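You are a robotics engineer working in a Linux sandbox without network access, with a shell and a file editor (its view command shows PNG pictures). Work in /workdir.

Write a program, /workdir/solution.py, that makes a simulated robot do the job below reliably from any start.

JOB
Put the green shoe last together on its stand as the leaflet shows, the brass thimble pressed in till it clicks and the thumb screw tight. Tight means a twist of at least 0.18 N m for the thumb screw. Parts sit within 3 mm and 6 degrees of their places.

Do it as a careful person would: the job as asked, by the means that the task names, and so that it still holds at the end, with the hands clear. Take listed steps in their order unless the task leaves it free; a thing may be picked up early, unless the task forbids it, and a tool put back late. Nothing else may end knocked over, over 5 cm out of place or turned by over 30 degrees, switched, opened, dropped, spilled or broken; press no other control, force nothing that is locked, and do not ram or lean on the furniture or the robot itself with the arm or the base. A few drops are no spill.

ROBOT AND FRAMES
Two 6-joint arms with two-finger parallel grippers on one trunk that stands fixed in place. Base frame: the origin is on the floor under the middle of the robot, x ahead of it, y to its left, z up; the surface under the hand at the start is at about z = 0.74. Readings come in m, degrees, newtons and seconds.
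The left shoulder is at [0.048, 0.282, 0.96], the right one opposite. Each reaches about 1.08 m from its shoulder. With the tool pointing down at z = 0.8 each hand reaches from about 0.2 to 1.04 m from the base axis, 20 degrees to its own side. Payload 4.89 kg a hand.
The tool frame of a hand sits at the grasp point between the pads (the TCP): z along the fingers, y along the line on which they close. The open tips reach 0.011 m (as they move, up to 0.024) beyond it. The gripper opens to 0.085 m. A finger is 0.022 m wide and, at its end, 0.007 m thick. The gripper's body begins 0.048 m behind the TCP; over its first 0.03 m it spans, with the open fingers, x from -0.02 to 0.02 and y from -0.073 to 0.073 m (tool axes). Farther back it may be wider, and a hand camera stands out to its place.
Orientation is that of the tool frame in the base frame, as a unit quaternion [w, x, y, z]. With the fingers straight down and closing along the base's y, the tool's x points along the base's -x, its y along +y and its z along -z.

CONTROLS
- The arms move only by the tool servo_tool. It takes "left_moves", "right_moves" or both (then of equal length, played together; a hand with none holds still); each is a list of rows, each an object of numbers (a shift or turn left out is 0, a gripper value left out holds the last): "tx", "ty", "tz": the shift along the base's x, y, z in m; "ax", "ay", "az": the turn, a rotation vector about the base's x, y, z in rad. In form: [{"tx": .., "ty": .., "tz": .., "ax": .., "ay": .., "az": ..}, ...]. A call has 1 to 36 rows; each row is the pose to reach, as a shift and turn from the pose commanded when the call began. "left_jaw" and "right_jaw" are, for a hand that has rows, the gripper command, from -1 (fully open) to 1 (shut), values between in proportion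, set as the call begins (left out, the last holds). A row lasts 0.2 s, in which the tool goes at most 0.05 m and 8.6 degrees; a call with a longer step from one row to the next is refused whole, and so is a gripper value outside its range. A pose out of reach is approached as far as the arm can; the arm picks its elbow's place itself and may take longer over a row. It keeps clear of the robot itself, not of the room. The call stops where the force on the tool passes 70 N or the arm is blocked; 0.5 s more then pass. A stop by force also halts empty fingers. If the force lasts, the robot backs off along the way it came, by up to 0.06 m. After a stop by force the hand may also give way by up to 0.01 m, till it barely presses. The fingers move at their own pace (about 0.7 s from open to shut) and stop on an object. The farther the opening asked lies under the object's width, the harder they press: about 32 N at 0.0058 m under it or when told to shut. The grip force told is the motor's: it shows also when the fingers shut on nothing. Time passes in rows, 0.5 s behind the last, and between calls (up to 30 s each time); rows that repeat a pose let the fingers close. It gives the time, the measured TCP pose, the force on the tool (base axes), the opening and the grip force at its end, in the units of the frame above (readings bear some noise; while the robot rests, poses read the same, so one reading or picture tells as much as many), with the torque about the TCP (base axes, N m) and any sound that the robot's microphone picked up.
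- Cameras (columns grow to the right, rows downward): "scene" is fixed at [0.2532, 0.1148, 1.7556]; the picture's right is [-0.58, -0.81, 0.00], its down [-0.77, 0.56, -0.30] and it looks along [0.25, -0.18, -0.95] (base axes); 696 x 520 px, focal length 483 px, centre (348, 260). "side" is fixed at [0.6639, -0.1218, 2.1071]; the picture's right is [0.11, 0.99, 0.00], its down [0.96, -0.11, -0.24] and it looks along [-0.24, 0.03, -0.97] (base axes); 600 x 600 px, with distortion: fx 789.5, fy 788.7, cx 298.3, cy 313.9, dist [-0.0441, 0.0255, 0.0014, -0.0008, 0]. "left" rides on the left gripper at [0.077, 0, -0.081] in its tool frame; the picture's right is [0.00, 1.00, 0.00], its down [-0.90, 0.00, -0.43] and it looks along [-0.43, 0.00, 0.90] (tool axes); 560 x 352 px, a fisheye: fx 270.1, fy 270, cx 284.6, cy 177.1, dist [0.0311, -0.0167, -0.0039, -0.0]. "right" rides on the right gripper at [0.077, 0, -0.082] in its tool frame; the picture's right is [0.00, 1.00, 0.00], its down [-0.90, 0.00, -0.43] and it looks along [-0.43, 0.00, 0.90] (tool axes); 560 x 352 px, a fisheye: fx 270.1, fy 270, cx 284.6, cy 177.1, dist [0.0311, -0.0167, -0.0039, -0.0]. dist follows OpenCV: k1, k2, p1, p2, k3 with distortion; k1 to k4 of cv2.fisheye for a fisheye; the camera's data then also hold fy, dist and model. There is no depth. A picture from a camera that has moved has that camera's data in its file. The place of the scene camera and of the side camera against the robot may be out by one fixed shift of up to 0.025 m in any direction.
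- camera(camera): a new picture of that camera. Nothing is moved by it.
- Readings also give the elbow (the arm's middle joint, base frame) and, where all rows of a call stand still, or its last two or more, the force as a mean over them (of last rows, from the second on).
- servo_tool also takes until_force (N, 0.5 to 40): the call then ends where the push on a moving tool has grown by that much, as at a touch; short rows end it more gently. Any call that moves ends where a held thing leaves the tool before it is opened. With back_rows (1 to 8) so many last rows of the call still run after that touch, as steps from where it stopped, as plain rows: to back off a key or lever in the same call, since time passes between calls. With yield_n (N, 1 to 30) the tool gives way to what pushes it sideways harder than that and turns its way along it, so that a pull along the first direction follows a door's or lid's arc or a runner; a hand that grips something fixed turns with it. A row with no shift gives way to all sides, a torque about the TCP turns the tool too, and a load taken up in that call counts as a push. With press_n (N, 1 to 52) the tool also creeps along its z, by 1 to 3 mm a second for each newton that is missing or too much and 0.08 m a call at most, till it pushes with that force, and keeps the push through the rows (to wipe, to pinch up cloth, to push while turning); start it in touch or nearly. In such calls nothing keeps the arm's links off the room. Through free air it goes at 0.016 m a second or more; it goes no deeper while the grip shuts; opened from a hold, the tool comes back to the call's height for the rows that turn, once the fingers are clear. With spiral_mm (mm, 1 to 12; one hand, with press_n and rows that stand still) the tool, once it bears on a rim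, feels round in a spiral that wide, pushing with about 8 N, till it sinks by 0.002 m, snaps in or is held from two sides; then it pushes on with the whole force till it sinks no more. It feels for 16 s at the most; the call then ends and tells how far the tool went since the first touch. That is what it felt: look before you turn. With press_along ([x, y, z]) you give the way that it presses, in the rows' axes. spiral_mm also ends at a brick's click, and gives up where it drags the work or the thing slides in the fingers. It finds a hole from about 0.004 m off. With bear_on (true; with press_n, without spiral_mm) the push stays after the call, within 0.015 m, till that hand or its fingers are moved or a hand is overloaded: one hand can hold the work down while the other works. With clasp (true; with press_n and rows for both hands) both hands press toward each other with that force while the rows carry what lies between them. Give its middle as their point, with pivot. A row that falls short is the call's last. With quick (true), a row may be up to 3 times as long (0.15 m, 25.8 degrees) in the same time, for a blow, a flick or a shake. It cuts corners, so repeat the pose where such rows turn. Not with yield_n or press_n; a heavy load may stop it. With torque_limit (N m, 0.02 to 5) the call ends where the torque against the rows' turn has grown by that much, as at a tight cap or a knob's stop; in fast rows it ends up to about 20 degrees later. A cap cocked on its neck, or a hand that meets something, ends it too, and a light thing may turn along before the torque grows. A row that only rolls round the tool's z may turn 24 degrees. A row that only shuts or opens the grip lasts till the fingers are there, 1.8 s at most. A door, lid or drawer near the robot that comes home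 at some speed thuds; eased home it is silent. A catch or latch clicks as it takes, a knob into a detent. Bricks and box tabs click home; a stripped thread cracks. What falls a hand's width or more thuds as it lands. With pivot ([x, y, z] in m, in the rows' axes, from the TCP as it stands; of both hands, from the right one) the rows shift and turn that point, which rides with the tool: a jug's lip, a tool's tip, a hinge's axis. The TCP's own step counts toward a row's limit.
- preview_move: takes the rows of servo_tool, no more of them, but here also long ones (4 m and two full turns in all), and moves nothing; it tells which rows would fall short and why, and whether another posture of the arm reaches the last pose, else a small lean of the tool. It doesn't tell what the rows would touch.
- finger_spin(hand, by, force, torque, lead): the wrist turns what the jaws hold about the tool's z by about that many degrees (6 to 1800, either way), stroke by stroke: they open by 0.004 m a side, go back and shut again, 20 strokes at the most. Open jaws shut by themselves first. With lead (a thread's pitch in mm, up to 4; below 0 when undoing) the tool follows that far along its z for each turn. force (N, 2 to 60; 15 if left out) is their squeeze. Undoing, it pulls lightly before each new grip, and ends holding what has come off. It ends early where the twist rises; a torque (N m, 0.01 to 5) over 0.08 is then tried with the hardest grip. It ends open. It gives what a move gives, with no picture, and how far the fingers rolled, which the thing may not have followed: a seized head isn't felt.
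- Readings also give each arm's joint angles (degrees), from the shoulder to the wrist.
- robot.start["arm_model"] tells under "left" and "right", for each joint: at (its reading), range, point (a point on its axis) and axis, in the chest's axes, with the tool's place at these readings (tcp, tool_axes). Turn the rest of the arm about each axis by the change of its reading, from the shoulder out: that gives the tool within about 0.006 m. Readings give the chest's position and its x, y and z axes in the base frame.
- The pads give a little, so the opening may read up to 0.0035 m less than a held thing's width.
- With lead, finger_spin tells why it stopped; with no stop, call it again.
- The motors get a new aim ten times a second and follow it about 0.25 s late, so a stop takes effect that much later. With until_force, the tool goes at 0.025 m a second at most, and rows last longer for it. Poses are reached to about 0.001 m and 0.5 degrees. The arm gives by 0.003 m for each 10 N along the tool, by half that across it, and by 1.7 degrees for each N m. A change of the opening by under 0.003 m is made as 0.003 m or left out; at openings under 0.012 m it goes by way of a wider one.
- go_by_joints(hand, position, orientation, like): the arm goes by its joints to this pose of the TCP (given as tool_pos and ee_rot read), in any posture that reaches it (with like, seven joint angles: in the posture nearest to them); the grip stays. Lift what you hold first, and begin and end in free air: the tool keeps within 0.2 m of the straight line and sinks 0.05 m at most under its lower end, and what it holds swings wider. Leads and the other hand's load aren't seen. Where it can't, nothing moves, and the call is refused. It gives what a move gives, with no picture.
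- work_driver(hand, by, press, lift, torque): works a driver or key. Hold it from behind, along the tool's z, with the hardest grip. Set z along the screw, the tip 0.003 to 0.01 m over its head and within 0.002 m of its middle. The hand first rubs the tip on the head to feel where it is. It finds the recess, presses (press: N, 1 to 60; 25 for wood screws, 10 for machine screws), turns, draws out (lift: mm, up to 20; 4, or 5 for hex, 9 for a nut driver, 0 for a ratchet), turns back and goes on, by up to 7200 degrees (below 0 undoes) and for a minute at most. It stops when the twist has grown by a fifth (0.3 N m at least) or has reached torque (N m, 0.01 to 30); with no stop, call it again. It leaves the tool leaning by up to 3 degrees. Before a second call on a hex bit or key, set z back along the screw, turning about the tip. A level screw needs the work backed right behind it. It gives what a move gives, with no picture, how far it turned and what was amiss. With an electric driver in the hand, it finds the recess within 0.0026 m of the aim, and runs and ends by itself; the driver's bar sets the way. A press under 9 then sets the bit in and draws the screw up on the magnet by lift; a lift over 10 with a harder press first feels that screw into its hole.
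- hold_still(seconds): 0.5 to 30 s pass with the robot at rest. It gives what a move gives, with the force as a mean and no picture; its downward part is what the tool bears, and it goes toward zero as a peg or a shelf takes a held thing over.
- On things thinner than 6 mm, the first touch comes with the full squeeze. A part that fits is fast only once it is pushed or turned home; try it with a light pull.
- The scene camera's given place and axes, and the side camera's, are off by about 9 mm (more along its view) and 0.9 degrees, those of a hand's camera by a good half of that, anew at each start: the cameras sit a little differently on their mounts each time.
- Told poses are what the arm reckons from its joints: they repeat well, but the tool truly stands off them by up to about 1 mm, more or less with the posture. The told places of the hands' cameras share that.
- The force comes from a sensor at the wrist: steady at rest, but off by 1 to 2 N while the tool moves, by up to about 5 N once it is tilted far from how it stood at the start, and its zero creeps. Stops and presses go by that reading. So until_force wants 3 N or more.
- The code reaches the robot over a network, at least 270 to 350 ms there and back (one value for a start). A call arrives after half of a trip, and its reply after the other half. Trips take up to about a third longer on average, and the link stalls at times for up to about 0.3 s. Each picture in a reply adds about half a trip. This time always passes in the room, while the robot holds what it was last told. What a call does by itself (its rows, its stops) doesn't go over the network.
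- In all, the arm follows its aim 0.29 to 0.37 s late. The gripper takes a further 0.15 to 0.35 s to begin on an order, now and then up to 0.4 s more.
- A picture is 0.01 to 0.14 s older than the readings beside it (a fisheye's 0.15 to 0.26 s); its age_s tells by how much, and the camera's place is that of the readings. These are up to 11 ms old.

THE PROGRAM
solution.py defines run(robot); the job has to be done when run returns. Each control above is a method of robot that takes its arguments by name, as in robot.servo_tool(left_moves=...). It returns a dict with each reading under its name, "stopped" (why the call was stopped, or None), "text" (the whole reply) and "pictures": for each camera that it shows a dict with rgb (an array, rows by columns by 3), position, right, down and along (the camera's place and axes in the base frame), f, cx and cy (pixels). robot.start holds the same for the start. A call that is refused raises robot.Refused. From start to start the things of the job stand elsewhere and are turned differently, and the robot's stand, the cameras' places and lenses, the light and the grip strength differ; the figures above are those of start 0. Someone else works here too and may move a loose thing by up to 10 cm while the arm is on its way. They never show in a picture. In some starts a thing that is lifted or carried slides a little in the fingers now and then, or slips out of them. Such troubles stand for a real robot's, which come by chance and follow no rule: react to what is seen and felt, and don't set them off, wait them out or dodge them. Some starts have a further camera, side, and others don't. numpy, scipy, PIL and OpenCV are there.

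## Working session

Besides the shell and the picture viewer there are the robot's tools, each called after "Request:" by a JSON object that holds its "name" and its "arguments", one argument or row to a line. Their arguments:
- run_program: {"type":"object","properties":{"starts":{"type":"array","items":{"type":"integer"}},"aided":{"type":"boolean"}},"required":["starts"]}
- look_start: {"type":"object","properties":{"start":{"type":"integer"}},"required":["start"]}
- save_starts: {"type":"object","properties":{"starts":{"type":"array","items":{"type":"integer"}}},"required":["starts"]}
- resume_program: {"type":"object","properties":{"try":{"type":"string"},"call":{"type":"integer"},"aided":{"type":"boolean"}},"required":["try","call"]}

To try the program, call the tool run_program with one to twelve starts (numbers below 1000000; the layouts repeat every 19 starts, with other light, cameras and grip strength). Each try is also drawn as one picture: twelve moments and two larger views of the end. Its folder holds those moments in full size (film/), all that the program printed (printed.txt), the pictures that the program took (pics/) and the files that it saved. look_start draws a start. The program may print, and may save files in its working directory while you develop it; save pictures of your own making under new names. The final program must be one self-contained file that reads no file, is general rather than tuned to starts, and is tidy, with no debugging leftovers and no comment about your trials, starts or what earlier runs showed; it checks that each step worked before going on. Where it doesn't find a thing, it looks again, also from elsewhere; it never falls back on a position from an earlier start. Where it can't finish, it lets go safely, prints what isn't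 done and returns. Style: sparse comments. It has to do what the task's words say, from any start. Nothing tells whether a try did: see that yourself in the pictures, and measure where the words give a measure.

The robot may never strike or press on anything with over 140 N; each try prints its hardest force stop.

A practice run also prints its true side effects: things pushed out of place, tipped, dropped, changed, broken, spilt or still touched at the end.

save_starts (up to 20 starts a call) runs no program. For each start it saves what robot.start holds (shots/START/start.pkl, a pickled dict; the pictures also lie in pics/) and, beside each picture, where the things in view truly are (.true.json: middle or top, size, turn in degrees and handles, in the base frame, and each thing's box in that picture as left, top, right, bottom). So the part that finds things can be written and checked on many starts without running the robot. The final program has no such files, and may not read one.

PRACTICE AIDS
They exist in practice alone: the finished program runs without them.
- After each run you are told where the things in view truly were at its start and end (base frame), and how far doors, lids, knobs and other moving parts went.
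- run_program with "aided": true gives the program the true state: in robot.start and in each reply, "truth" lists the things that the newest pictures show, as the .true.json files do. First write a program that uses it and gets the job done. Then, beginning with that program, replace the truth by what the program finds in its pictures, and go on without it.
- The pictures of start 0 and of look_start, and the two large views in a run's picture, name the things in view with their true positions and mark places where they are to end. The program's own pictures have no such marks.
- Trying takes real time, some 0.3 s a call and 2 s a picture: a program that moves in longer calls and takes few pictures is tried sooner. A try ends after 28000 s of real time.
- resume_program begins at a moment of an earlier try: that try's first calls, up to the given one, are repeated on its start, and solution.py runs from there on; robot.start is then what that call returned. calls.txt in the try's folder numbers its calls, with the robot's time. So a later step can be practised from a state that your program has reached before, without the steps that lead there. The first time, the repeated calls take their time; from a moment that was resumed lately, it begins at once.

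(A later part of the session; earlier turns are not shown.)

```bash
cd /workdir/dev; wc -l src/*.py; cat mk.sh; cat src/a_geometry.py src/b_shapes.py
```

```text
  115 src/a_geometry.py
  105 src/b_shapes.py
  386 src/c_vision.py
   74 src/d_astray.py
  111 src/e_grasp.py
   96 src/f_arm.py
  580 src/g_job.py
 1467 total
#!/bin/bash
cd /workdir; cat dev/src/[a-z]_*.py "$@" > solution.py; python -m py_compile solution.py && wc -l solution.py
"""Puts the shoe last together on its stand with the right arm, guided by its hand camera.

Poses are 4x4 matrices in the base frame, in metres. The parts share the frame of the last:
origin in the middle of the stand's top, y toward the toe, z up.
"""
from collections import namedtuple
from contextlib import suppress
from dataclasses import dataclass
from functools import cached_property, partial
from itertools import product

import cv2
import numpy as np
from numpy.linalg import inv, norm
from scipy.interpolate import CubicSpline
from scipy.ndimage import gaussian_filter1d, grey_closing, map_coordinates
from scipy.optimize import least_squares
from scipy.spatial.transform import Rotation

MM = 1e-3
DEG = np.pi / 180
TABLE_Z = 0.74
BLOCK_Z = 0.785
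STAND_HEIGHT = 0.0195
LEAFLET_LEAN = 0.55
WORK_AREA = (np.array([0.48, -0.2]), np.array([0.32, 0.54]))    # middle and half size
UP = np.array([0.0, 0.0, 1.0])
SHOULDER = np.array([0.048, -0.282, 0.96])


# ---------------------------------------------------------------- poses

def frame(position=(0, 0, 0), rotation=np.eye(3)):
    pose = np.eye(4)
    pose[:3, :3], pose[:3, 3] = rotation, position
    return pose


def nudge(six):
    return frame(six[:3], Rotation.from_rotvec(six[3:]).as_matrix())


def difference(to, start):
    """Shift and rotation vector, in base axes, that lead from one pose to another."""
    turn = Rotation.from_matrix(to[:3, :3] @ start[:3, :3].T).as_rotvec()
    return np.r_[to[:3, 3] - start[:3, 3], turn]


def about(axis, degrees):
    return frame(rotation=Rotation.from_euler(axis, degrees, degrees=True).as_matrix())


def level(position, yaw):
    return frame(position) @ about("z", yaw)


def raised(pose, height):
    return frame(height * UP) @ pose


def at_height(pose, z):
    return raised(pose, z - pose[2, 3])


def on_table(point):
    return np.r_[point[:2], TABLE_Z]


def carry(pose, points):
    return np.asarray(points) @ pose[:3, :3].T + pose[:3, 3]


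def wrap(degrees):
    return (degrees + 180) % 360 - 180


def heading(vector):
    return np.arctan2(vector[1], vector[0]) / DEG


def tool(position, yaw=0.0, pitch=0.0):
    """Hand pointing down. At yaw 0 its camera is on the robot's side; pitch swings the tips away from it."""
    return level(position, yaw) @ about("y", 180 - pitch)


def tool_yaw(pose):
    return wrap(heading(pose[:3, 1]) - 90)


def bearing(pose):
    return heading(pose[:3, 3] - SHOULDER)


def wrist_turn(pose):
    """The right arm's last joint, which ends at 175 degrees either way."""
    return wrap(tool_yaw(pose) - bearing(pose))


def reach(gap):
    """How far the finger tips lie beyond the TCP."""
    return 0.0238 - 0.055 * (1 - np.sqrt(1 - ((gap / 2 - 0.005) / 0.057) ** 2))


def box(*axes):
    return np.array(list(product(*axes)), float)


def finger_boxes(gap):
    tip, side = reach(gap), gap / 2
    finger = [box((-0.011, 0.011), (side, side + 0.008), (tip - 0.018, tip)),
              box((-0.011, 0.011), (side, side + 0.016), (tip - 0.038, tip - 0.018)),
              np.r_[box((-0.0195, 0.0195), (side + 0.002, side + 0.030), (tip - 0.040,)),
                    box((-0.0195, 0.0195), (0.004, 0.045 + 0.66 * side), (-0.075,))]]
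    return np.array([piece * (1, sign, 1) for piece in finger for sign in (1, -1)])


# ---------------------------------------------------------------- shapes

# Cross sections of the last in mm: y, left, right, sole, crest, exponent of the superellipse.
SECTIONS = np.array([
    (-110, -2.0, 2.0, 0.3, 48.9, 1.83), (-109, -5.8, 5.6, 0, 53.4, 1.83), (-106.5, -11.3, 10.9, 0, 60.2, 1.84),
    (-102, -17.0, 16.6, 0, 64.3, 1.85), (-96, -22.3, 21.9, 0, 65.3, 1.86), (-88, -26.0, 25.6, 0, 66.0, 1.88),
    (-79, -28.6, 28.1, 0, 66.2, 1.91), (-68, -28.8, 28.7, 0, 66.3, 1.91), (-56, -27.8, 28.9, 0, 67.1, 1.89),
    (-43, -26.0, 29.0, 0, 67.6, 1.87), (-30, -22.7, 29.2, 0, 67.3, 1.86), (-21, -21.6, 29.5, 0, 66.1, 1.89),
    (-12, -22.3, 30.6, 0, 65.5, 1.93), (-4, -23.6, 32.1, 0, 64.7, 1.97), (4, -25.5, 33.8, 0, 59.1, 2.03),
    (12, -28.9, 35.8, 0, 52.8, 2.12), (20, -33.9, 38.0, 0, 47.1, 2.21), (27, -38.0, 39.3, 0, 42.3, 2.29),
    (36, -41.0, 39.8, 0, 37.7, 2.35), (46, -43.0, 39.7, 0, 33.6, 2.41), (56, -43.6, 39.4, 0, 30.9, 2.47),
    (66, -42.9, 36.6, 0.3, 28.5, 2.53), (76, -41.6, 32.0, 0.9, 25.8, 2.62), (85, -38.9, 26.9, 1.7, 23.5, 2.69),
    (93, -34.8, 20.6, 2.8, 21.5, 2.76), (99, -29.8, 13.9, 4.1, 19.6, 2.81), (104, -23.7, 6.9, 5.1, 17.8, 2.85),
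    (107.5, -18.1, 1.3, 5.8, 16.2, 2.88), (109.3, -13.4, -3.6, 6.7, 14.3, 2.89), (110, -10.3, -6.5, 7.8, 12.0, 2.9)])
DECK, TOP = 33.0, 59.6


def section(y, low, high):
    left, right, sole, crest, n = (np.interp(y, SECTIONS[:, 0], column) for column in SECTIONS.T[1:])
    low, high = max(low, sole), min(high, crest - 0.1)
    z = low + (high - low) * np.array([0, 0.06, 0.2, 0.38, 0.55, 0.7, 0.82, 0.91, 0.97, 1])
    half = (1 - ((z - sole) / (crest - sole)) ** n) ** (1 / n) * (right - left - 0.3) / 2
    return np.c_[(left + right) / 2 + np.r_[half, -half], np.full(2 * len(z), y), np.r_[z, z]] * MM


def loft(start, end, low=0.0, high=TOP):
    ys = [start, *(y for y in SECTIONS[:, 0] if start + 2 < y < end - 2 or 100 < abs(y) < 110 and start < y < end), end]
    rings = [section(y, low, high) for y in ys]
    return np.array([np.r_[a, b] for a, b in zip(rings, rings[1:])])


def circle(radius, centre, count=20):
    angle = np.arange(count) * 2 * np.pi / count
    return (np.c_[radius * np.cos(angle), radius * np.sin(angle), 0 * angle] + centre) * MM


def lathe(*steps):
    return np.array([np.r_[circle(r, (0, 0, low)), circle(r, (0, 0, high))] for r, low, high in steps])


def lying(tilt, height):
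    """Rest pose of a turned part, its head toward +x."""
    return frame((0, 0, height * MM)) @ about("y", 90 - tilt)


def white_line(count=200):
    """Points and tangents of the outline that is drawn on the stand."""
    knots = np.r_[SECTIONS[:, [2, 0]], SECTIONS[::-1][:, [1, 0]], SECTIONS[:1, [2, 0]]] * MM
    length = np.r_[0, np.cumsum(norm(np.diff(knots, axis=0), axis=1))]
    spline = CubicSpline(length, np.c_[knots, 0 * length], bc_type="periodic")
    at = np.arange(count) * length[-1] / count
    return spline(at), spline(at, 1)


@dataclass(frozen=True, eq=False)
class Shape:
    name: str
    colour: str
    pieces: np.ndarray      # convex pieces, as corner points
    lie: np.ndarray         # pose when it rests on a top at z = 0
    holes: tuple = ()       # radius and centre in mm
    unsure: tuple = ()      # low and high corner in mm of a region where the pieces miss its outline

    @cached_property
    def skin(self):
        """Points all over its sides, the most scattered ones first."""
        points = np.linspace(self.pieces[:, :20], self.pieces[:, 20:], 9).reshape(-1, 3)
        chosen, distance = [], norm(points - points.mean(0), axis=1)
        for _ in range(300):
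            chosen.append(points[distance.argmax()])
            distance = np.minimum(distance, norm(points - chosen[-1], axis=1))
        return np.array(chosen)

    @cached_property
    def middle(self):
        return (self.pieces.min((0, 1)) + self.pieces.max((0, 1))) / 2

    @cached_property
    def rest(self):
        return frame(carry(self.lie, self.middle) * (-1, -1, 0)) @ self.lie

    def resting(self, position, yaw):
        return level(position, yaw) @ self.rest

    def spot(self, pose):
        return on_table(carry(pose, self.middle))

    def yaw(self, pose):
        return heading(pose[:3, self.lie[0, :3].argmax()])


STAND = Shape("stand", "slate", box((-0.06, 0.06), (-0.13, 0.13), (-STAND_HEIGHT, 0))[None], frame(STAND_HEIGHT * UP))
FOREPART = Shape("forepart", "green", np.r_[loft(-30.2, 26.3, high=DECK), loft(26.3, 110)], frame(),
                 ((3.2, (2.8, -7.8, DECK)),), ((-12, -40, -1), (18, -27, 70)))
HEEL = Shape("heel", "green", loft(-110, -31.4), frame(),
             ((7.25, (-0.2, -68, TOP)),), ((-21, -40, -1), (21, 0, 45)))
INSTEP = Shape("instep block", "green", loft(-30.8, 25.7, low=DECK) + (0, 0.0008, 0), frame(-DECK * MM * UP),
               ((3.6, (2.8, -7.8, TOP)),))
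THIMBLE = Shape("thimble", "brass", lathe((6.8, -26, 0), (10, 0, 9)), lying(7.3, 9.9))
SCREW = Shape("thumb screw", "steel", lathe((2.85, -33, 0), (6, 0, 6), (13, 6, 17)), lying(14.6, 11.1))
# The screw as it looks when it stands on its head, whose rim then mirrors the table.
UPENDED = Shape("thumb screw", "steel", lathe((2.85, -33, 0), (6, 0, 6), (13, 6, 7)), frame(0.017 * UP) @ about("y", 180))

PLUGS = {FOREPART: INSTEP, HEEL: THIMBLE, INSTEP: SCREW}
```

```bash
cd /workdir/dev; cat src/c_vision.py
```

```text
# ---------------------------------------------------------------- vision

class Camera:
    """What is learnt about the hand camera during the job."""

    def __init__(self):
        self.mount = np.eye(4)
        self.table_colour = np.ones(3, np.float32)


class View:
    def __init__(self, camera, picture, hand, gap):
        u, _, vt = np.linalg.svd(np.c_[picture["right"], picture["down"], picture["along"]])
        self.camera, self.hand, self.gap = camera, hand, gap
        self.earlier = None     # the first view from the same place
        self.told = frame(picture["position"], u @ vt)
        self.rgb = np.asarray(picture["rgb"])
        self.focal = np.array([picture["f"], picture["fy"]])
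        self.centre = np.array([picture["cx"], picture["cy"]])
        self.lens = np.r_[np.array(picture["dist"])[3::-1], 1]

    @property
    def pose(self):
        return self.told @ self.camera.mount

    def project(self, points):
        local = carry(inv(self.pose), points)
        radius = np.hypot(local[..., 0], local[..., 1]) + 1e-12
        angle = np.minimum(np.arctan2(radius, local[..., 2]), 1.4)
        return local[..., :2] * (angle * np.polyval(self.lens, angle ** 2) / radius)[..., None] * self.focal + self.centre

    def cover(self, pieces, grow=0):
        return fill(self.project(pieces), self.rgb.shape[:2], grow)

    @cached_property
    def usable(self):
        """Pixels inside the lens's circle that the hand doesn't hide."""
        rows, columns = np.indices(self.rgb.shape[:2])
        inside = np.hypot(columns - self.centre[0], rows - self.centre[1]) < 0.98 * self.focal[0]
        palm = box((-0.02, 0.016), (-0.025, 0.025), (-0.078, -0.052))
        hidden = self.cover(carry(self.hand, [*finger_boxes(self.gap), palm]), 2)
        return cv2.erode((inside & ~hidden).astype(np.uint8), np.ones((7, 7)), borderValue=0).astype(np.float32)

    @cached_property
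    def channels(self):
        """Colour measures that are near 0 on the table, in light and in shade."""
        red, green, blue = np.moveaxis(self.rgb / self.camera.table_colour, 2, 0)
        light = (red + green + blue) / 3
        cool = (blue - 0.6 * red - 0.4 * green) / (light + 0.4)
        greenness = (green - 0.7 * red - 0.3 * blue) / (light + 0.4)
        steel = np.clip(cool, -0.03, 0.2)
        around = cv2.medianBlur(np.uint8(1000 * cv2.blur(steel, (5, 5)) + 30.5), 91) / np.float32(1000) - 0.03
        return {"light": np.log(light + 0.15), "dark": -light, "green": greenness, "cool": cool,
                "brass": (np.minimum(red, green) - blue) / (light + 0.4),
                "steel": steel - np.clip(around, -0.01, 0.03) - np.maximum(greenness - 0.1, 0),
                "slate": cool / (light + 0.3) - np.maximum(greenness - 0.05, 0)}

    def smooth(self, channel):
        return cv2.GaussianBlur(self.channels[channel], (0, 0), 1.0)

    def bare(self, without=None):
        """From 0 to 1, how much each pixel looks like the table, or belongs to the one thing that is left out."""
        like = np.clip(2 - np.hypot(self.smooth("cool") / 0.03, self.smooth("green") / 0.025), 0, 1)
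        if without:
            like[self.cover(carry(without[1], without[0].pieces), 4)] = 1
        return like

    def likeness(self, colour):
        """From 0 to 1, how much each pixel looks like that colour."""
        low, high = COLOUR_RANGE[colour]
        like = np.clip((self.smooth(colour) - low) / (high - low), 0, 1)
        if colour == "steel":
            size = round(0.017 * self.focal[0] / max(self.pose[2, 3] - TABLE_Z, 0.1))
            patches = np.uint8(cv2.GaussianBlur(like, (0, 0), 2) > 0.25)
            bulk = cv2.dilate(cv2.erode(patches, disc(size)), disc(2 * size)) & cv2.dilate(patches, disc(2))
            like *= 1 - bulk
        return like

    def overhead(self, image, grid):
        """The image on a grid of points, and where it is known."""
        u, v = np.moveaxis(self.project(grid).astype(np.float32), 2, 0)
        return cv2.remap(image, u, v, cv2.INTER_LINEAR), cv2.remap(self.usable, u, v, cv2.INTER_NEAREST)


COLOUR_RANGE = {"green": (0.06, 0.16), "brass": (0.2, 0.35), "steel": (0.015, 0.075), "slate": (0.04, 0.1)}
EDGE_STRENGTH = {"green": 0.012, "brass": 0.025, "steel": 0.007, "slate": 0.008, "dark": 0.015}


def fill(polygons, size, grow=0):
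    mask = np.zeros(size, np.uint8)
    for points in polygons:
        cv2.fillConvexPoly(mask, cv2.convexHull(np.round(points * 16).astype(np.int32)), 1, shift=4)
    return cv2.dilate(mask, disc(grow)) > 0


def disc(radius):
    return cv2.getStructuringElement(cv2.MORPH_ELLIPSE, (2 * radius + 1,) * 2)


def sample(image, pixels):
    return map_coordinates(image, [pixels[..., 1], pixels[..., 0]], order=1, mode="nearest")


def plane_grid(centre, half, pitch):
    x, y = np.meshgrid(*(np.arange(-h, h + pitch / 2, pitch) for h in np.broadcast_to(half, 2)), indexing="ij")
    return np.stack([x, y, 0 * x], 2) + centre


def mirror_face(shape, pose, eye):
    """The flat face of the screw's head that the eye sees, and what stands before it. It looks like the table."""
    if shape is not SCREW:
        return [], []
    *shaft, head = carry(pose, shape.pieces)
    return ([head[20:]], []) if (eye - head[10]) @ pose[:3, 2] > 0 else ([head[:20]], shaft)


def sweep(shape, views, centre, radius):
    """Poses of a resting shape near centre, each with its overlap with the shape's colour, best first."""
    extent = norm(carry(shape.rest, shape.pieces), axis=2).max()
    pitch = extent / 24
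    margin = round(0.018 / pitch) + 1
    half = 36 + margin
    grid = plane_grid(centre, radius + half * pitch, pitch)
    maps = [view.overhead(view.likeness(shape.colour), grid) for view in views]

    def cast(pieces, eye):
        shadows = (eye + (piece - eye) * (centre[2] - eye[2]) / np.minimum(piece[:, 2:] - eye[2], -0.01) for piece in pieces)
        return fill([(shadow - centre)[:, 1::-1] / pitch + half for shadow in shadows], (2 * half + 1,) * 2)

    def total(image, mask):
        return cv2.matchTemplate(image, np.float32(mask), cv2.TM_CCORR)

    matches = []
    for yaw in range(0, 360, 10):
        pose, shared, either = shape.resting(centre, yaw), 0, 1
        for view, (like, known) in zip(views, maps):
            eye = view.pose[:3, 3]
            face, front = mirror_face(shape, pose, eye)
            inside = cast(carry(pose, shape.pieces), eye) & ~cast(face, eye) | cast(front, eye)
            ring = cv2.dilate(np.uint8(inside), disc(margin)) - cv2.dilate(np.uint8(inside), disc(1))
            shared += total(like * known, inside)
            either += np.maximum(total(known, inside), 0.7 * inside.sum()) + total(like * known, ring)
        score = shared / either
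        i, j = np.unravel_index(score.argmax(), score.shape)
        matches.append((score[i, j], shape.resting(grid[i + half, j + half], yaw)))
    scores = np.array([score for score, _ in matches])
    peaks = (scores >= np.roll(scores, 1)) & (scores >= np.roll(scores, -1))
    return [matches[k] for k in np.argsort(-scores) if peaks[k]]


def outline(view, shape, pose, beside=()):
    """Points of the shape on its visible outline, with the outward normals in the picture."""
    placed = carry(pose, shape.pieces)
    points, normals = [], []
    for piece, corners in zip(shape.pieces, view.project(placed)):
        a = cv2.convexHull(corners.astype(np.float32), returnPoints=False)[:, 0]
        for i, j in zip(a, np.roll(a, -1)):
            step = corners[j] - corners[i]
            length = np.hypot(*step)
            count = max(1, round(length / 3)) if length > 1 else 0
            points += [piece[i] + (piece[j] - piece[i]) * (k + 0.5) / count for k in range(count)]
            normals += [(step[1] / length, -step[0] / length)] * count if count else []
    points, normals = np.reshape(points, (-1, 3)), np.reshape(normals, (-1, 2))
    pixels = view.project(carry(pose, points))
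    covered = view.cover(placed)
    for other, other_pose in beside:
        covered |= view.cover(carry(other_pose, other.pieces), 3)
    for face in mirror_face(shape, pose, view.pose[:3, 3])[0]:
        covered |= view.cover([face], 3)
    keep = (sample(covered.astype(np.float32), pixels + 2 * normals) < 0.3) & (sample(view.usable, pixels) > 0.9)
    if shape.unsure:
        keep &= ~np.all((points / MM > shape.unsure[0]) & (points / MM < shape.unsure[1]), axis=1)
    return points[keep], normals[keep]


def hole_rims(view, shape, pose, beside=()):
    plugged = any(other is PLUGS.get(shape) for other, _ in beside)
    points = np.reshape([circle(radius, centre) for radius, centre in shape.holes if not plugged], (-1, 20, 3))
    pixels = view.project(carry(pose, points))
    step = np.roll(pixels, -1, 1) - np.roll(pixels, 1, 1)
    normals = step[..., ::-1] * (1, -1) / norm(step, axis=2, keepdims=True)
    normals *= np.sign(np.sum(normals * (pixels - pixels.mean(1, keepdims=True)), 2, keepdims=True))
    keep = sample(view.usable, pixels) > 0.9
    return points[keep], normals[keep]


def strongest(image, pixels, normals, window, order):
    """Along each normal, the place and strength of the best falling edge (order 1) or bright line (order 2)."""
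    offsets = np.arange(-window - 3, window + 3.01, 0.5)
    line = pixels[:, None] + normals[:, None] * offsets[:, None]
    across = (normals[:, ::-1] * (-1, 1))[:, None]
    profile = sum(sample(image, line + side * across) for side in (-1.2, 0, 1.2)) / 3
    response = -2 * gaussian_filter1d(profile, 2, axis=1, order=order)[:, 5:-5]
    rows, best = np.arange(len(pixels)), response[:, 1:-1].argmax(1) + 1
    before, peak, after = (response[rows, best + k] for k in (-1, 0, 1))
    fine = (before - after) / (2 * (before - 2 * peak + after) - 1e-9)
    found = pixels + normals * (offsets[5:-5][best] + 0.5 * np.clip(fine, -1, 1))[:, None]
    return found, peak * (np.abs(fine) <= 0.5)


def fit(shape, views, pose, spread, pivot=None, windows=(8, 5, 3, 2, 2), beside=()):
    """Refines a pose on the outline and hole rims. spread: expected error in mm and degrees about the pivot.

    Returns the pose and the share of the outline and rims that lies on an edge.
    """
    pivot = frame(carry(pose, shape.pieces.mean((0, 1)))) if pivot is None else pivot
    spread = np.array(spread) * np.repeat([MM, DEG], 3)

    def moved(x):
        return pivot @ nudge(x * spread) @ inv(pivot) @ pose

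    def misses(x, marks):
        now = moved(x)
        return np.concatenate([np.sum((view.project(carry(now, points)) - found) * normals, 1)
                               for view, points, normals, found in marks])

    x = np.zeros(6)
    for window in windows:
        marks, totals, now = [], [], moved(x)
        for view in views:
            for source, colour in ((outline, shape.colour), (hole_rims, "dark")):
                points, normals = source(view, shape, now, beside)
                found, strength = strongest(view.channels[colour], view.project(carry(now, points)), normals, window, 1)
                good = strength > EDGE_STRENGTH[colour]
                marks.append((view, points[good], normals[good], found[good]))
                totals.append(len(points))
        trust = np.repeat([0.5, 2] * len(views), [len(mark[1]) for mark in marks])
        for _ in range(3):
            miss = misses(x, marks)
            slope = np.array([(misses(x + 1e-3 * unit, marks) - miss) * 1e3 for unit in np.eye(6)])
            weight = trust / (1 + (miss / (0.3 * window)) ** 2)
            x = x - np.linalg.solve(slope * weight @ slope.T + np.eye(6), slope * weight @ miss + x)
    return moved(x), trust @ (np.abs(misses(x, marks)) < 1) / max(np.dot([0.5, 2] * len(views), totals), 15)


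ON_TOP = (10, 10, 0.5, 0.3, 0.3, 10)


def locate(shape, views, centre, radius):
    """Finds a resting shape near centre. Returns its pose and how sure that is, from 0 to 1."""
    matches = sweep(shape, views, centre, radius)
    if norm(shape.spot(matches[0][1]) - centre) > 0.02:
        matches = sweep(shape, views, shape.spot(matches[0][1]), 0.02)
    fits = [(*fit(shape, views, pose, ON_TOP), score) for score, pose in matches[:4] if score > matches[0][0] - 0.2]
    pose, share, score = max(fits or [(matches[0][1], 0, 0)], key=lambda f: f[1] + f[2])
    return pose, min(share, score)


def fit_white_line(views, stand, calibrate=False, windows=(10, 6, 4, 3, 2, 2)):
    """Refines the stand's pose, and if asked the camera's mount, on the stand's white line."""
    camera, (points, tangents) = views[0].camera, white_line()
    mount = camera.mount
    spread = np.r_[[20 * MM] * 2, 0.5 * MM, [0.2 * DEG] * 2, 10 * DEG, [8 * MM] * 3, [1 * DEG] * 3][:12 if calibrate else 6]

    def placed(x):
        if calibrate:
            camera.mount = mount @ nudge((x * spread)[6:])
        return stand @ nudge((x * spread)[:6])

    def misses(x):
        now = carry(placed(x), points)
        return np.concatenate([np.sum((view.project(now[good]) - found) * normals, 1)
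                               for view, good, normals, found in marks] + [0.3 * x])

    x = np.zeros(len(spread))
    for window in windows:
        marks, total, now = [], 0, placed(x)
        for view in views:
            pixels = view.project(carry(now, points))
            step = view.project(carry(now, points + MM * tangents)) - pixels
            normals = step[:, ::-1] * (1, -1) / norm(step, axis=1, keepdims=True)
            found, strength = strongest(view.channels["light"], pixels, normals, window, 2)
            seen = sample(view.usable, pixels) > 0.9
            good = seen & (strength > 0.02)
            marks.append((view, good, normals[good], found[good]))
            total += seen.sum()
        x = least_squares(misses, x, loss="cauchy", f_scale=0.2 * window, max_nfev=12).x
    share = np.sum(np.abs(misses(x)[:-len(x)]) < 0.7) / max(total, 60)
    return placed(x), share


def candidates(shape, views, region, count):
    """Places in the region that have the shape's colour from all sides and bare table around them."""
    centre, half = region
    pitch = 0.003
    grid = plane_grid(np.r_[centre, TABLE_Z + 0.008], half, pitch)
    like, bare = overhead_mean(views, lambda view: view.likeness(shape.colour), grid), overhead_mean(views, View.bare, grid)
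    size = norm(carry(shape.rest, shape.pieces)[..., :2], axis=2).max() / pitch
    like = like ** 2
    score = cv2.GaussianBlur(like, (0, 0), size / 3) - 0.8 * cv2.GaussianBlur(like, (0, 0), size)
    score *= cv2.GaussianBlur(bare, (0, 0), size + 3) > 0.2
    peaks = np.argwhere((score >= cv2.dilate(score, disc(int(size / 2)))) & (score > 0.02))
    return [on_table(grid[i, j]) for i, j in sorted(peaks, key=lambda p: -score[tuple(p)])[:count]]


def overhead_mean(views, image, grid):
    """An image of each view on the grid, with most weight on the views that look straight down on each point."""
    total, weights = 0, 1e-6
    for view in views:
        like, known = view.overhead(image(view), grid)
        rays = view.pose[:3, 3] - grid
        weight = known * (rays[..., 2] / norm(rays, axis=2)) ** 8
        total, weights = total + weight * like, weights + weight
    return (total / weights).astype(np.float32)


def bare_table(views, grid, without=None):
    """Where on the grid some view sees the table's top, or the one thing that is left out."""
    bare = np.max([np.prod(view.overhead(view.bare(without), grid), 0) for view in views], 0)
    return cv2.medianBlur(np.uint8(bare > 0.5), 3)


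def on_grid(values, grid):
    """The values as a function of points."""
    pitch = grid[1, 0, 0] - grid[0, 0, 0]
    return lambda points: sample(values, (points - grid[0, 0])[..., 1::-1] / pitch)


def table_grid(pitch):
    return plane_grid(on_table(WORK_AREA[0]), WORK_AREA[1], pitch)


def table_edges(views):
    """The x of the table's front edge and the y of its right end, where the wall stands."""
    grid = table_grid(0.004)
    bare, xs, ys = bare_table(views, grid), grid[:, 0, 0], grid[0, :, 1]
    shares = bare[:, np.abs(ys + 0.18) < 0.38].mean(1), bare[np.abs(xs - 0.52) < 0.16].mean(0)
    return [at[np.argmax(np.gradient(share) * (at < limit))] for share, at, limit in zip(shares, (xs, ys), (0.35, -0.5))]


def room_map(views, without, front):
    """Distance from points of the table to the nearest thing on it."""
    grid = table_grid(0.004)
    free = (overhead_mean(views, lambda view: view.bare(without), grid) > 0.7) | (grid[..., 0] < front + 0.012)
    return on_grid(0.004 * cv2.distanceTransform(cv2.medianBlur(np.uint8(free), 3), cv2.DIST_L2, 5), grid)


def leaflet_map(views, stand):
    """How far points lie behind the face of a leaflet: these are the wide things that reach to the table's back."""
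    grid = table_grid(0.004)
    things = (cv2.morphologyEx(bare_table(views, grid), cv2.MORPH_OPEN, disc(1)) == 0) & (grid[..., 0] > stand[0, 3] + 0.07)
    _, labels = cv2.connectedComponents(np.uint8(things))
    border = np.r_[labels[-1], labels[grid[:, 0, 0] > stand[0, 3] + 0.17, -1]]
    foot = grey_closing(np.where(things & np.isin(labels, border), grid[..., 0], 1).min(0), 30)
    return lambda at: at[..., 0] - np.interp(at[..., 1], grid[0, :, 1], foot) - LEAFLET_LEAN * (at[..., 2] - TABLE_Z)


def best_views(views, point, count):
    seeing = [view for view in views if sample(view.usable, view.project(point[None]))[0] > 0.9]
    return sorted(seeing, key=lambda view: norm(view.pose[:2, 3] - point[:2]))[:count]


def bare_around(shape, views, pose):
    """Share of bare table around a shape, in the view that shows most of it."""
    shares = []
    for view in views:
        pieces, size = carry(pose, shape.pieces), 0.012 * view.focal[0] / norm((view.pose - pose)[:3, 3])
        ring = view.cover(pieces, round(1.4 * size)) & ~view.cover(pieces, round(0.4 * size)) & (view.usable > 0)
        shares.append(view.bare()[ring].sum() / max(ring.sum(), 50))
    return max(shares)


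def search(shape, views, region):
    """Poses at which the shape may rest in the region, the likeliest first."""
    found = []
    for place in candidates(shape, views, region, 16 if shape is SCREW else 6):
        near = best_views(views, place, 3)
        if near:
            score, pose = sweep(shape, near, place, 0.05 if shape is STAND else 0.025)[0]
            found.append((score * (bare_around(shape, near, pose) if shape is SCREW else 1), pose))
    return [(score, pose) for score, pose in sorted(found, key=lambda f: -f[0]) if score > 0.1]


def table_colour(views, region):
    """The commonest hue in the region, at its usual brightness."""
    grid = plane_grid(on_table(region[0]), region[1], 0.004)
    seen = [view.overhead(cv2.blur(view.rgb.astype(np.float32), (3, 3)), grid) for view in views]
    colours = np.concatenate([rgb[known > 0] for rgb, known in seen]) + 1
    hues = np.log(colours[:, ::2] / colours[:, 1:2])
    counts, *edges = np.histogram2d(*hues.T, bins=100, range=[(-1, 1)] * 2)
    peak = np.unravel_index(cv2.GaussianBlur(counts, (0, 0), 1).argmax(), counts.shape)
    near = norm(hues - [edge[k] + 0.01 for edge, k in zip(edges, peak)], axis=1) < 0.06
    return (np.exp(np.insert(np.median(hues[near], 0), 1, 0)) * np.median(colours[near, 1])).astype(np.float32)
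```

```bash
cd /workdir/dev; cat src/d_astray.py src/e_grasp.py src/f_arm.py
```

```text
# ---------------------------------------------------------------- things that lie anyhow

def unexplained(view, shape, beside, moved=False):
    """Pixels of the shape's colour that belong to none of the things beside it, and are new if it has moved."""
    fresh = (view.likeness(shape.colour) > 0.5) & (view.usable > 0)
    if moved:
        fresh &= cv2.dilate(view.earlier.likeness(shape.colour), disc(3)) < 0.25
    for other, pose in beside:
        if other.colour == shape.colour:
            fresh &= ~view.cover(carry(pose, other.pieces), 3)
    return cv2.morphologyEx(np.uint8(fresh), cv2.MORPH_OPEN, disc(1))


def stray_points(shape, views, near, spread, beside, moved=False):
    """Points about near that most views show in the shape's colour, the likeliest first."""
    pitch, size = 0.004, np.ptp(shape.skin, axis=0).min()
    masks, layers = [np.float32(unexplained(view, shape, beside, moved)) for view in views], []
    heights = TABLE_Z + np.arange(0.01, 0.1, 0.008)
    for z in heights:
        grid = plane_grid((*near[:2], z), 2 * spread, pitch)
        like, known = np.sum([view.overhead(mask, grid) for view, mask in zip(views, masks)], 0)
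        layers.append(cv2.GaussianBlur((like / np.maximum(known, 3)) ** 2, (0, 0), size / pitch / 3))
    score = np.max(layers, 0) / (1 + np.sum((grid - near)[..., :2] ** 2, 2) / spread ** 2)
    peaks = np.argwhere((score >= cv2.dilate(score, disc(8))) & (score > 0.003))
    return [np.r_[grid[i, j, :2], heights[np.argmax(layers, 0)[i, j]]] for i, j in sorted(peaks, key=lambda p: -score[tuple(p)])]


def locate_stray(shape, views, centre, beside, hints=()):
    """Finds a shape in any attitude near centre by climbing from many trial poses. Returns the pose and how sure it is."""
    random = np.random.default_rng(0)
    points, clues = shape.skin[:130] - shape.middle, []
    for view in views:
        inside = cv2.morphologyEx(np.uint8(view.likeness(shape.colour) > 0.5), cv2.MORPH_CLOSE, disc(4))
        outside = np.minimum(cv2.distanceTransform(np.uint8((inside == 0) & (view.usable > 0)), cv2.DIST_L2, 3), 15)
        _, blobs = cv2.connectedComponents(unexplained(view, shape, beside))
        pixels = np.argwhere((blobs > 0) & (cv2.erode(inside, disc(1)) == 0))[:, ::-1]
        apart = norm(pixels - view.project(centre), axis=1) * norm(view.pose[:3, 3] - centre) / view.focal[0]
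        labels = blobs[pixels[:, 1], pixels[:, 0]]
        size = norm(points, axis=1).max()
        pixels = pixels[np.isin(labels, labels[apart < 0.9 * size]) & (apart < 1.5 * size)]
        clues.append((view, outside, np.float32(random.permutation(pixels)[:24])))

    def cost(turns, shifts):
        placed = np.einsum("nij,pj->npi", turns.as_matrix(), points) + shifts[:, None]
        total = np.maximum(TABLE_Z - placed[..., 2].min(1), 0) / MM
        for view, outside, marks in clues:
            pixels = np.float32(view.project(placed))
            total += 3 * cv2.remap(outside, pixels[..., 0], pixels[..., 1], cv2.INTER_LINEAR).mean(1)
            squares = (marks ** 2).sum(1) - 2 * pixels @ marks.T + (pixels ** 2).sum(2)[..., None]
            total += np.sqrt(squares.min(1).clip(4, 400)).sum(1) / 24
        return total

    turns = Rotation.from_quat(random.normal(size=(900, 4)))
    shifts = np.tile(centre, (900, 1))
    for count, rounds, shake in ((900, 8, 8), (300, 14, 5), (100, 25, 3), (40, 40, 1.5)):
        costs = cost(turns, shifts)
        best = np.argsort(costs)[:count]
        turns, shifts, costs = turns[best], shifts[best], costs[best]
        for _ in range(rounds):
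            step = random.normal(size=(count, 6)) * shake * np.repeat([0.7 * MM, 1.6 * DEG], 3)
            trial = cost(Rotation.from_rotvec(step[:, 3:]) * turns, shifts + step[:, :3])
            step[trial >= costs] = 0
            turns, shifts, costs = Rotation.from_rotvec(step[:, 3:]) * turns, shifts + step[:, :3], np.minimum(costs, trial)

    starts = list(hints)
    for k in np.argsort(costs):
        pose = frame(shifts[k], turns[k].as_matrix()) @ frame(-shape.middle)
        if len(starts) < 8 and all(norm(difference(pose, other)[3:]) > 15 * DEG for other in starts):
            starts.append(pose)
    fits = [fit(shape, views, pose, (4, 4, 4, 8, 8, 8), None, (8, 6, 4, 3, 2, 2), beside) for pose in starts]
    costs = cost(Rotation.from_matrix([pose[:3, :3] for pose, _ in fits]), np.array([carry(pose, shape.middle) for pose, _ in fits]))
    return fits[np.argmax([share - 0.03 * loss for (_, share), loss in zip(fits, costs)])]


# ---------------------------------------------------------------- grasps that put a thing right

STAND_PINS = np.array([(-37, 13, 16), (40.5, 5.5, 16), (-45.5, 80, 16), (36.5, 80, 16)]) * MM
# Lines along which a green part can be pinched: a point in mm, an axis and the drawback.
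PINCHES = {FOREPART: [((4, -14, 18), 0, 15), ((-1, 29, 11), 0, 0)],
           HEEL: [((0, -64, 22), 0, 0), ((0, -70, 47), 1, 4), ((0, -62, 30), 2, 8)],
           INSTEP: [((4, -12, 41), 0, 0), ((3, -2, 39), 1, 4)]}
WRIST, WRIST_ROOM = np.array([0, 0, -0.242]), 0.175


def hand_points(gap):
    """Points on the fingers, the gripper's body, its camera and the wrist."""
    tip, side = reach(gap), gap / 2
    half = np.r_[box(np.linspace(-0.011, 0.011, 5), (side, side + 0.008), (tip, tip - 0.009)),
                 box((-0.011, 0, 0.011), (side, side + 0.016), (tip - 0.02, tip - 0.03)),
                 box((-0.02, 0, 0.02), (side + 0.002, side + 0.03), (tip - 0.04,)),
                 box((-0.02, 0.02), (0.02, 0.045 + 0.66 * side), (-0.05, -0.075)),
                 box((-0.04, 0.04), (0.01, 0.05), (-0.09, -0.14, -0.2)),
                 box((0.06, 0.1), (0.025,), (-0.075, -0.11))]
    return np.r_[half, half * (1, -1, 1)]


def off_stand(stand, points):
    return (np.abs(carry(inv(stand), points)[..., :2]) - (0.06, 0.13)).max(-1)


def height_map(shape, pose, views, stand, beside, leaflet):
    """Height of whatever surrounds the shape; unknown things count as tall as the parts block, unless it lies on them."""
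    pitch, low = 0.0015, carry(pose, shape.skin)[:, 2].min()
    grid = plane_grid(shape.spot(pose), 0.2, pitch)
    slab = off_stand(stand, grid)
    aloft = low > TABLE_Z + 0.008 and off_stand(stand, shape.spot(pose)) > 0
    bare = bare_table(views, grid, (shape, pose))
    before_edge = np.maximum.accumulate(bare.mean(1))[:, None] < 0.2
    heights = np.where(bare | before_edge | (slab < 0.008), TABLE_Z, low if aloft else BLOCK_Z)
    heights[slab < 0] = stand[2, 3]
    heights = np.maximum(heights, TABLE_Z + leaflet(grid) / LEAFLET_LEAN)
    bumps = [(carry(stand, STAND_PINS), 0.005), *((carry(place, other.skin), 0.003) for other, place in beside)]
    for points, radius in bumps:
        for point in points:
            near = np.abs(grid - point)[..., :2].max(2) < radius
            heights[near] = np.maximum(heights[near], point[2])
    return [on_grid(cv2.dilate(np.float32(heights), disc(margin)), grid) for margin in (0, 2, 5)]


def crowding(hand, width, heights):
    """Drawback of a grasp for touching what surrounds the thing, or for coming near it."""
    points = carry(hand, np.r_[hand_points(width), hand_points(min(width + 0.011, 0.085))])
    hits = np.array([np.maximum(height(points) + 0.001 - points[:, 2], 0) for height in heights]) / MM
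    return np.dot((20, 3, 1), np.sqrt(hits.clip(0, 10).sum(1)))


def pinches(shape, pose):
    """Point, closing direction and drawback of each way to pinch the shape."""
    if shape in PINCHES:
        return [(carry(pose, np.array(point) * MM), pose[:3, axis], drawback) for point, axis, drawback in PINCHES[shape]]
    head, yaw = carry(pose, shape.pieces[-1].mean(0)), heading(pose[:3, 2])
    ways = [(head, turn, abs(turn) / 4) for turn in (0, -20, 20, -40, 40)]
    ways += [(carry(pose, -0.015 * UP), 0, 12), (carry(pose, shape.middle), 90, 15 if shape is THIMBLE else 40)]
    return [(point, about("z", yaw + turn)[:3, 1], drawback) for point, turn, drawback in ways]


class Laying:
    """The attitudes in which the hand can put things down in a lane."""

    def __init__(self, lane, has_room):
        self.lane, hands = lane, []
        for yaw, pitch, roll in box(range(-135, 136, 15), range(-55, 41, 5), range(-30, 31, 10)):
            hand = tool(lane[:3, 3], yaw, pitch) @ about("x", roll)
            lean = -hand[:3, 2] @ lane[:3, :3]
            upright, along = lean[2] > np.cos(15 * DEG), lean[2] > 0.55 and abs(heading(lean)) < 35
            if (upright or along) and abs(wrist_turn(hand)) < 150 and has_room(raised(hand, 0.03)):
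                hands.append(hand[:3, :3])
        self.hands = np.array(hands)
        self.tilts = np.arccos(np.clip(-self.hands[:, 2, 2], -1, 1)) / DEG

    def best(self, shape, grip, gap):
        """The hand pose that lays the held shape most nearly as it should lie, and its drawback."""
        wanted = (self.lane @ shape.rest)[:3, 2]
        astray = np.arccos(np.clip(wanted @ self.hands @ grip[:3, 2], -1, 1)) / DEG
        low = (self.hands[:, 2] @ carry(grip, shape.skin[:80]).T).min(1)
        fall = np.maximum(low + 0.001 - (self.hands[:, 2] @ hand_points(gap).T).min(1), 0)
        drawback = astray + 0.2 * self.tilts + 3 * fall / MM
        k = drawback.argmin()
        spot = carry(self.lane, (0.03 * (shape in PINCHES), 0, 0)) - self.hands[k] @ carry(grip, shape.middle)
        return frame((*spot[:2], TABLE_Z - low[k] + fall[k]), self.hands[k]), drawback[k]


def grasps(shape, pose, heights, laying):
    """Drawback, hand pose and width of the grasps from which the shape can be laid as it should lie, best first."""
    skin, found = carry(pose, shape.skin), []
    for point, axis, drawback in pinches(shape, pose):
        if abs(axis[2]) > 0.65:
            continue
        for sign, pitch, depth, shift in box((1, -1), range(-45, 46, 15), (0.004, 0.007, 0.01), (0, -0.007, 0.007)):
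            tips = (level(point, heading(sign * axis) - 90) @ about("x", np.arcsin(sign * axis[2]) / DEG)
                    @ about("y", 180 - pitch) @ frame((shift, 0, depth)))
            local = carry(inv(tips), skin)
            across = local[(np.abs(local[:, 0]) < 0.013) & (local[:, 2] < 0.002), 1]
            width = np.ptp(across)
            if width > 0.082 or local[np.abs(local[:, 0]) < 0.022, 2].min() < -0.044 - reach(width):
                continue
            hand = tips @ frame((0, across.min() + width / 2, -reach(width)))
            if abs(wrist_turn(hand)) > 140:
                continue
            tilt = np.arccos(np.clip(-hand[2, 2], -1, 1)) / DEG
            found.append((drawback + crowding(hand, width, heights) + 0.3 * tilt + (abs(shift) - depth) / MM, hand, width))
    found = [(cost + laying.best(shape, inv(hand) @ pose, width)[1], hand, width) for cost, hand, width in found]
    return sorted(found, key=lambda f: f[0])

# ---------------------------------------------------------------- the arm

class Trouble(Exception):
    """A step didn't work out."""


class OutOfReach(Trouble):
    """The hand ended short of its aim."""


class Arm:
    def __init__(self, robot, side):
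        self.robot, self.side, self.reply = robot, side, robot.start

    def reading(self, name):
        return self.reply[f"{self.side}_{name}"]

    @property
    def pose(self):
        return frame(self.reading("tool_pos"), Rotation.from_quat(np.roll(self.reading("ee_rot"), -1)).as_matrix())

    @property
    def gap(self):
        return self.reading("finger_gap")

    @property
    def empty(self):
        return self.gap < 0.002 or "left the tool" in (self.reply["stopped"] or "")

    def path(self, start, end, step=0.04, turn=7.5):
        """Even steps from start to end, turning the way that the wrist has room for."""
        yaws = [bearing(pose) + wrist_turn(pose) for pose in (start, end)]
        first, last = (about("z", -yaw) @ frame(rotation=pose[:3, :3]) for yaw, pose in zip(yaws, (start, end)))
        lean, shift = difference(last, first)[3:], (end - start)[:3, 3]
        count = int(max(norm(shift) / step, np.hypot(yaws[1] - yaws[0], norm(lean) / DEG) / turn)) + 1
        return [level(start[:3, 3] + share * shift, yaws[0] + share * (yaws[1] - yaws[0]))
                @ nudge(np.r_[0, 0, 0, share * lean]) @ first for share in np.arange(1, count + 1) / count]

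    def through(self, corners, step):
        return [pose for start, end in zip(corners, corners[1:]) for pose in self.path(start, end, step)]

    def rows(self, poses):
        steps = np.array([difference(pose, self.pose) for pose in poses])
        for last, turn in zip(steps[:, 3:], steps[1:, 3:]):
            if norm(turn - last) > np.pi:
                turn *= 1 - 2 * np.pi / norm(turn)
        return {f"{self.side}_moves": [dict(zip(("tx", "ty", "tz", "ax", "ay", "az"), step)) for step in steps.tolist()]}

    def follow(self, poses, gap=None, **options):
        """Plays the poses; True if nothing stopped the hand."""
        if gap is not None:
            options[f"{self.side}_jaw"] = float(np.clip(1 - 2 * gap / 0.085, -1, 1))
        while poses:
            count = 1
            while count < min(len(poses), 36) and norm(difference(poses[count], self.pose)[3:]) < 130 * DEG:
                count += 1
            self.reply = self.robot.servo_tool(**self.rows(poses[:count]), **options)
            if self.reply["stopped"]:
                return False
            poses = poses[count:]
            if poses and norm(difference(poses[0], self.pose)[:3]) > 0.048:
                poses = self.path(self.pose, poses[0])[:-1] + poses
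        return True

    def move(self, *targets, gap=None, step=0.04):
        """A move through free air."""
        for aims in (targets, targets[-1:]):
            if not self.follow(self.through([self.pose, *aims], step) + [aims[-1]] * 2, gap):
                raise Trouble(f"the hand was stopped: {self.reply['stopped']}")
            miss = difference(aims[-1], self.pose)
            if norm(miss[:3]) < 0.003 and norm(miss[3:]) < 2 * DEG:
                return
        raise OutOfReach("the hand can't reach its aim")

    def settle(self, target):
        """Takes out what is left of the error after a move."""
        self.move(target, step=0.01)
        for _ in range(2):
            if norm(difference(target, self.pose)[:3]) > 0.25 * MM:
                self.move(target)

    def feel(self, target, force=6, step=0.004):
        """A guarded move; True if it ended at a touch."""
        return not self.follow(self.path(self.pose, target, step, 2) + [target], until_force=force)

    def jaws(self, gap):
        self.follow([self.pose] * 6, gap)

    def press(self, force, rows=6, **options):
        self.follow([self.pose] * rows, press_n=force, press_along=[0, 0, -1], **options)

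    def can_reach(self, *targets):
        rows = self.rows([*self.path(self.pose, targets[0], 0.2, 45), *targets[1:]])
        return "short" not in self.robot.preview_move(**rows)["text"]
```

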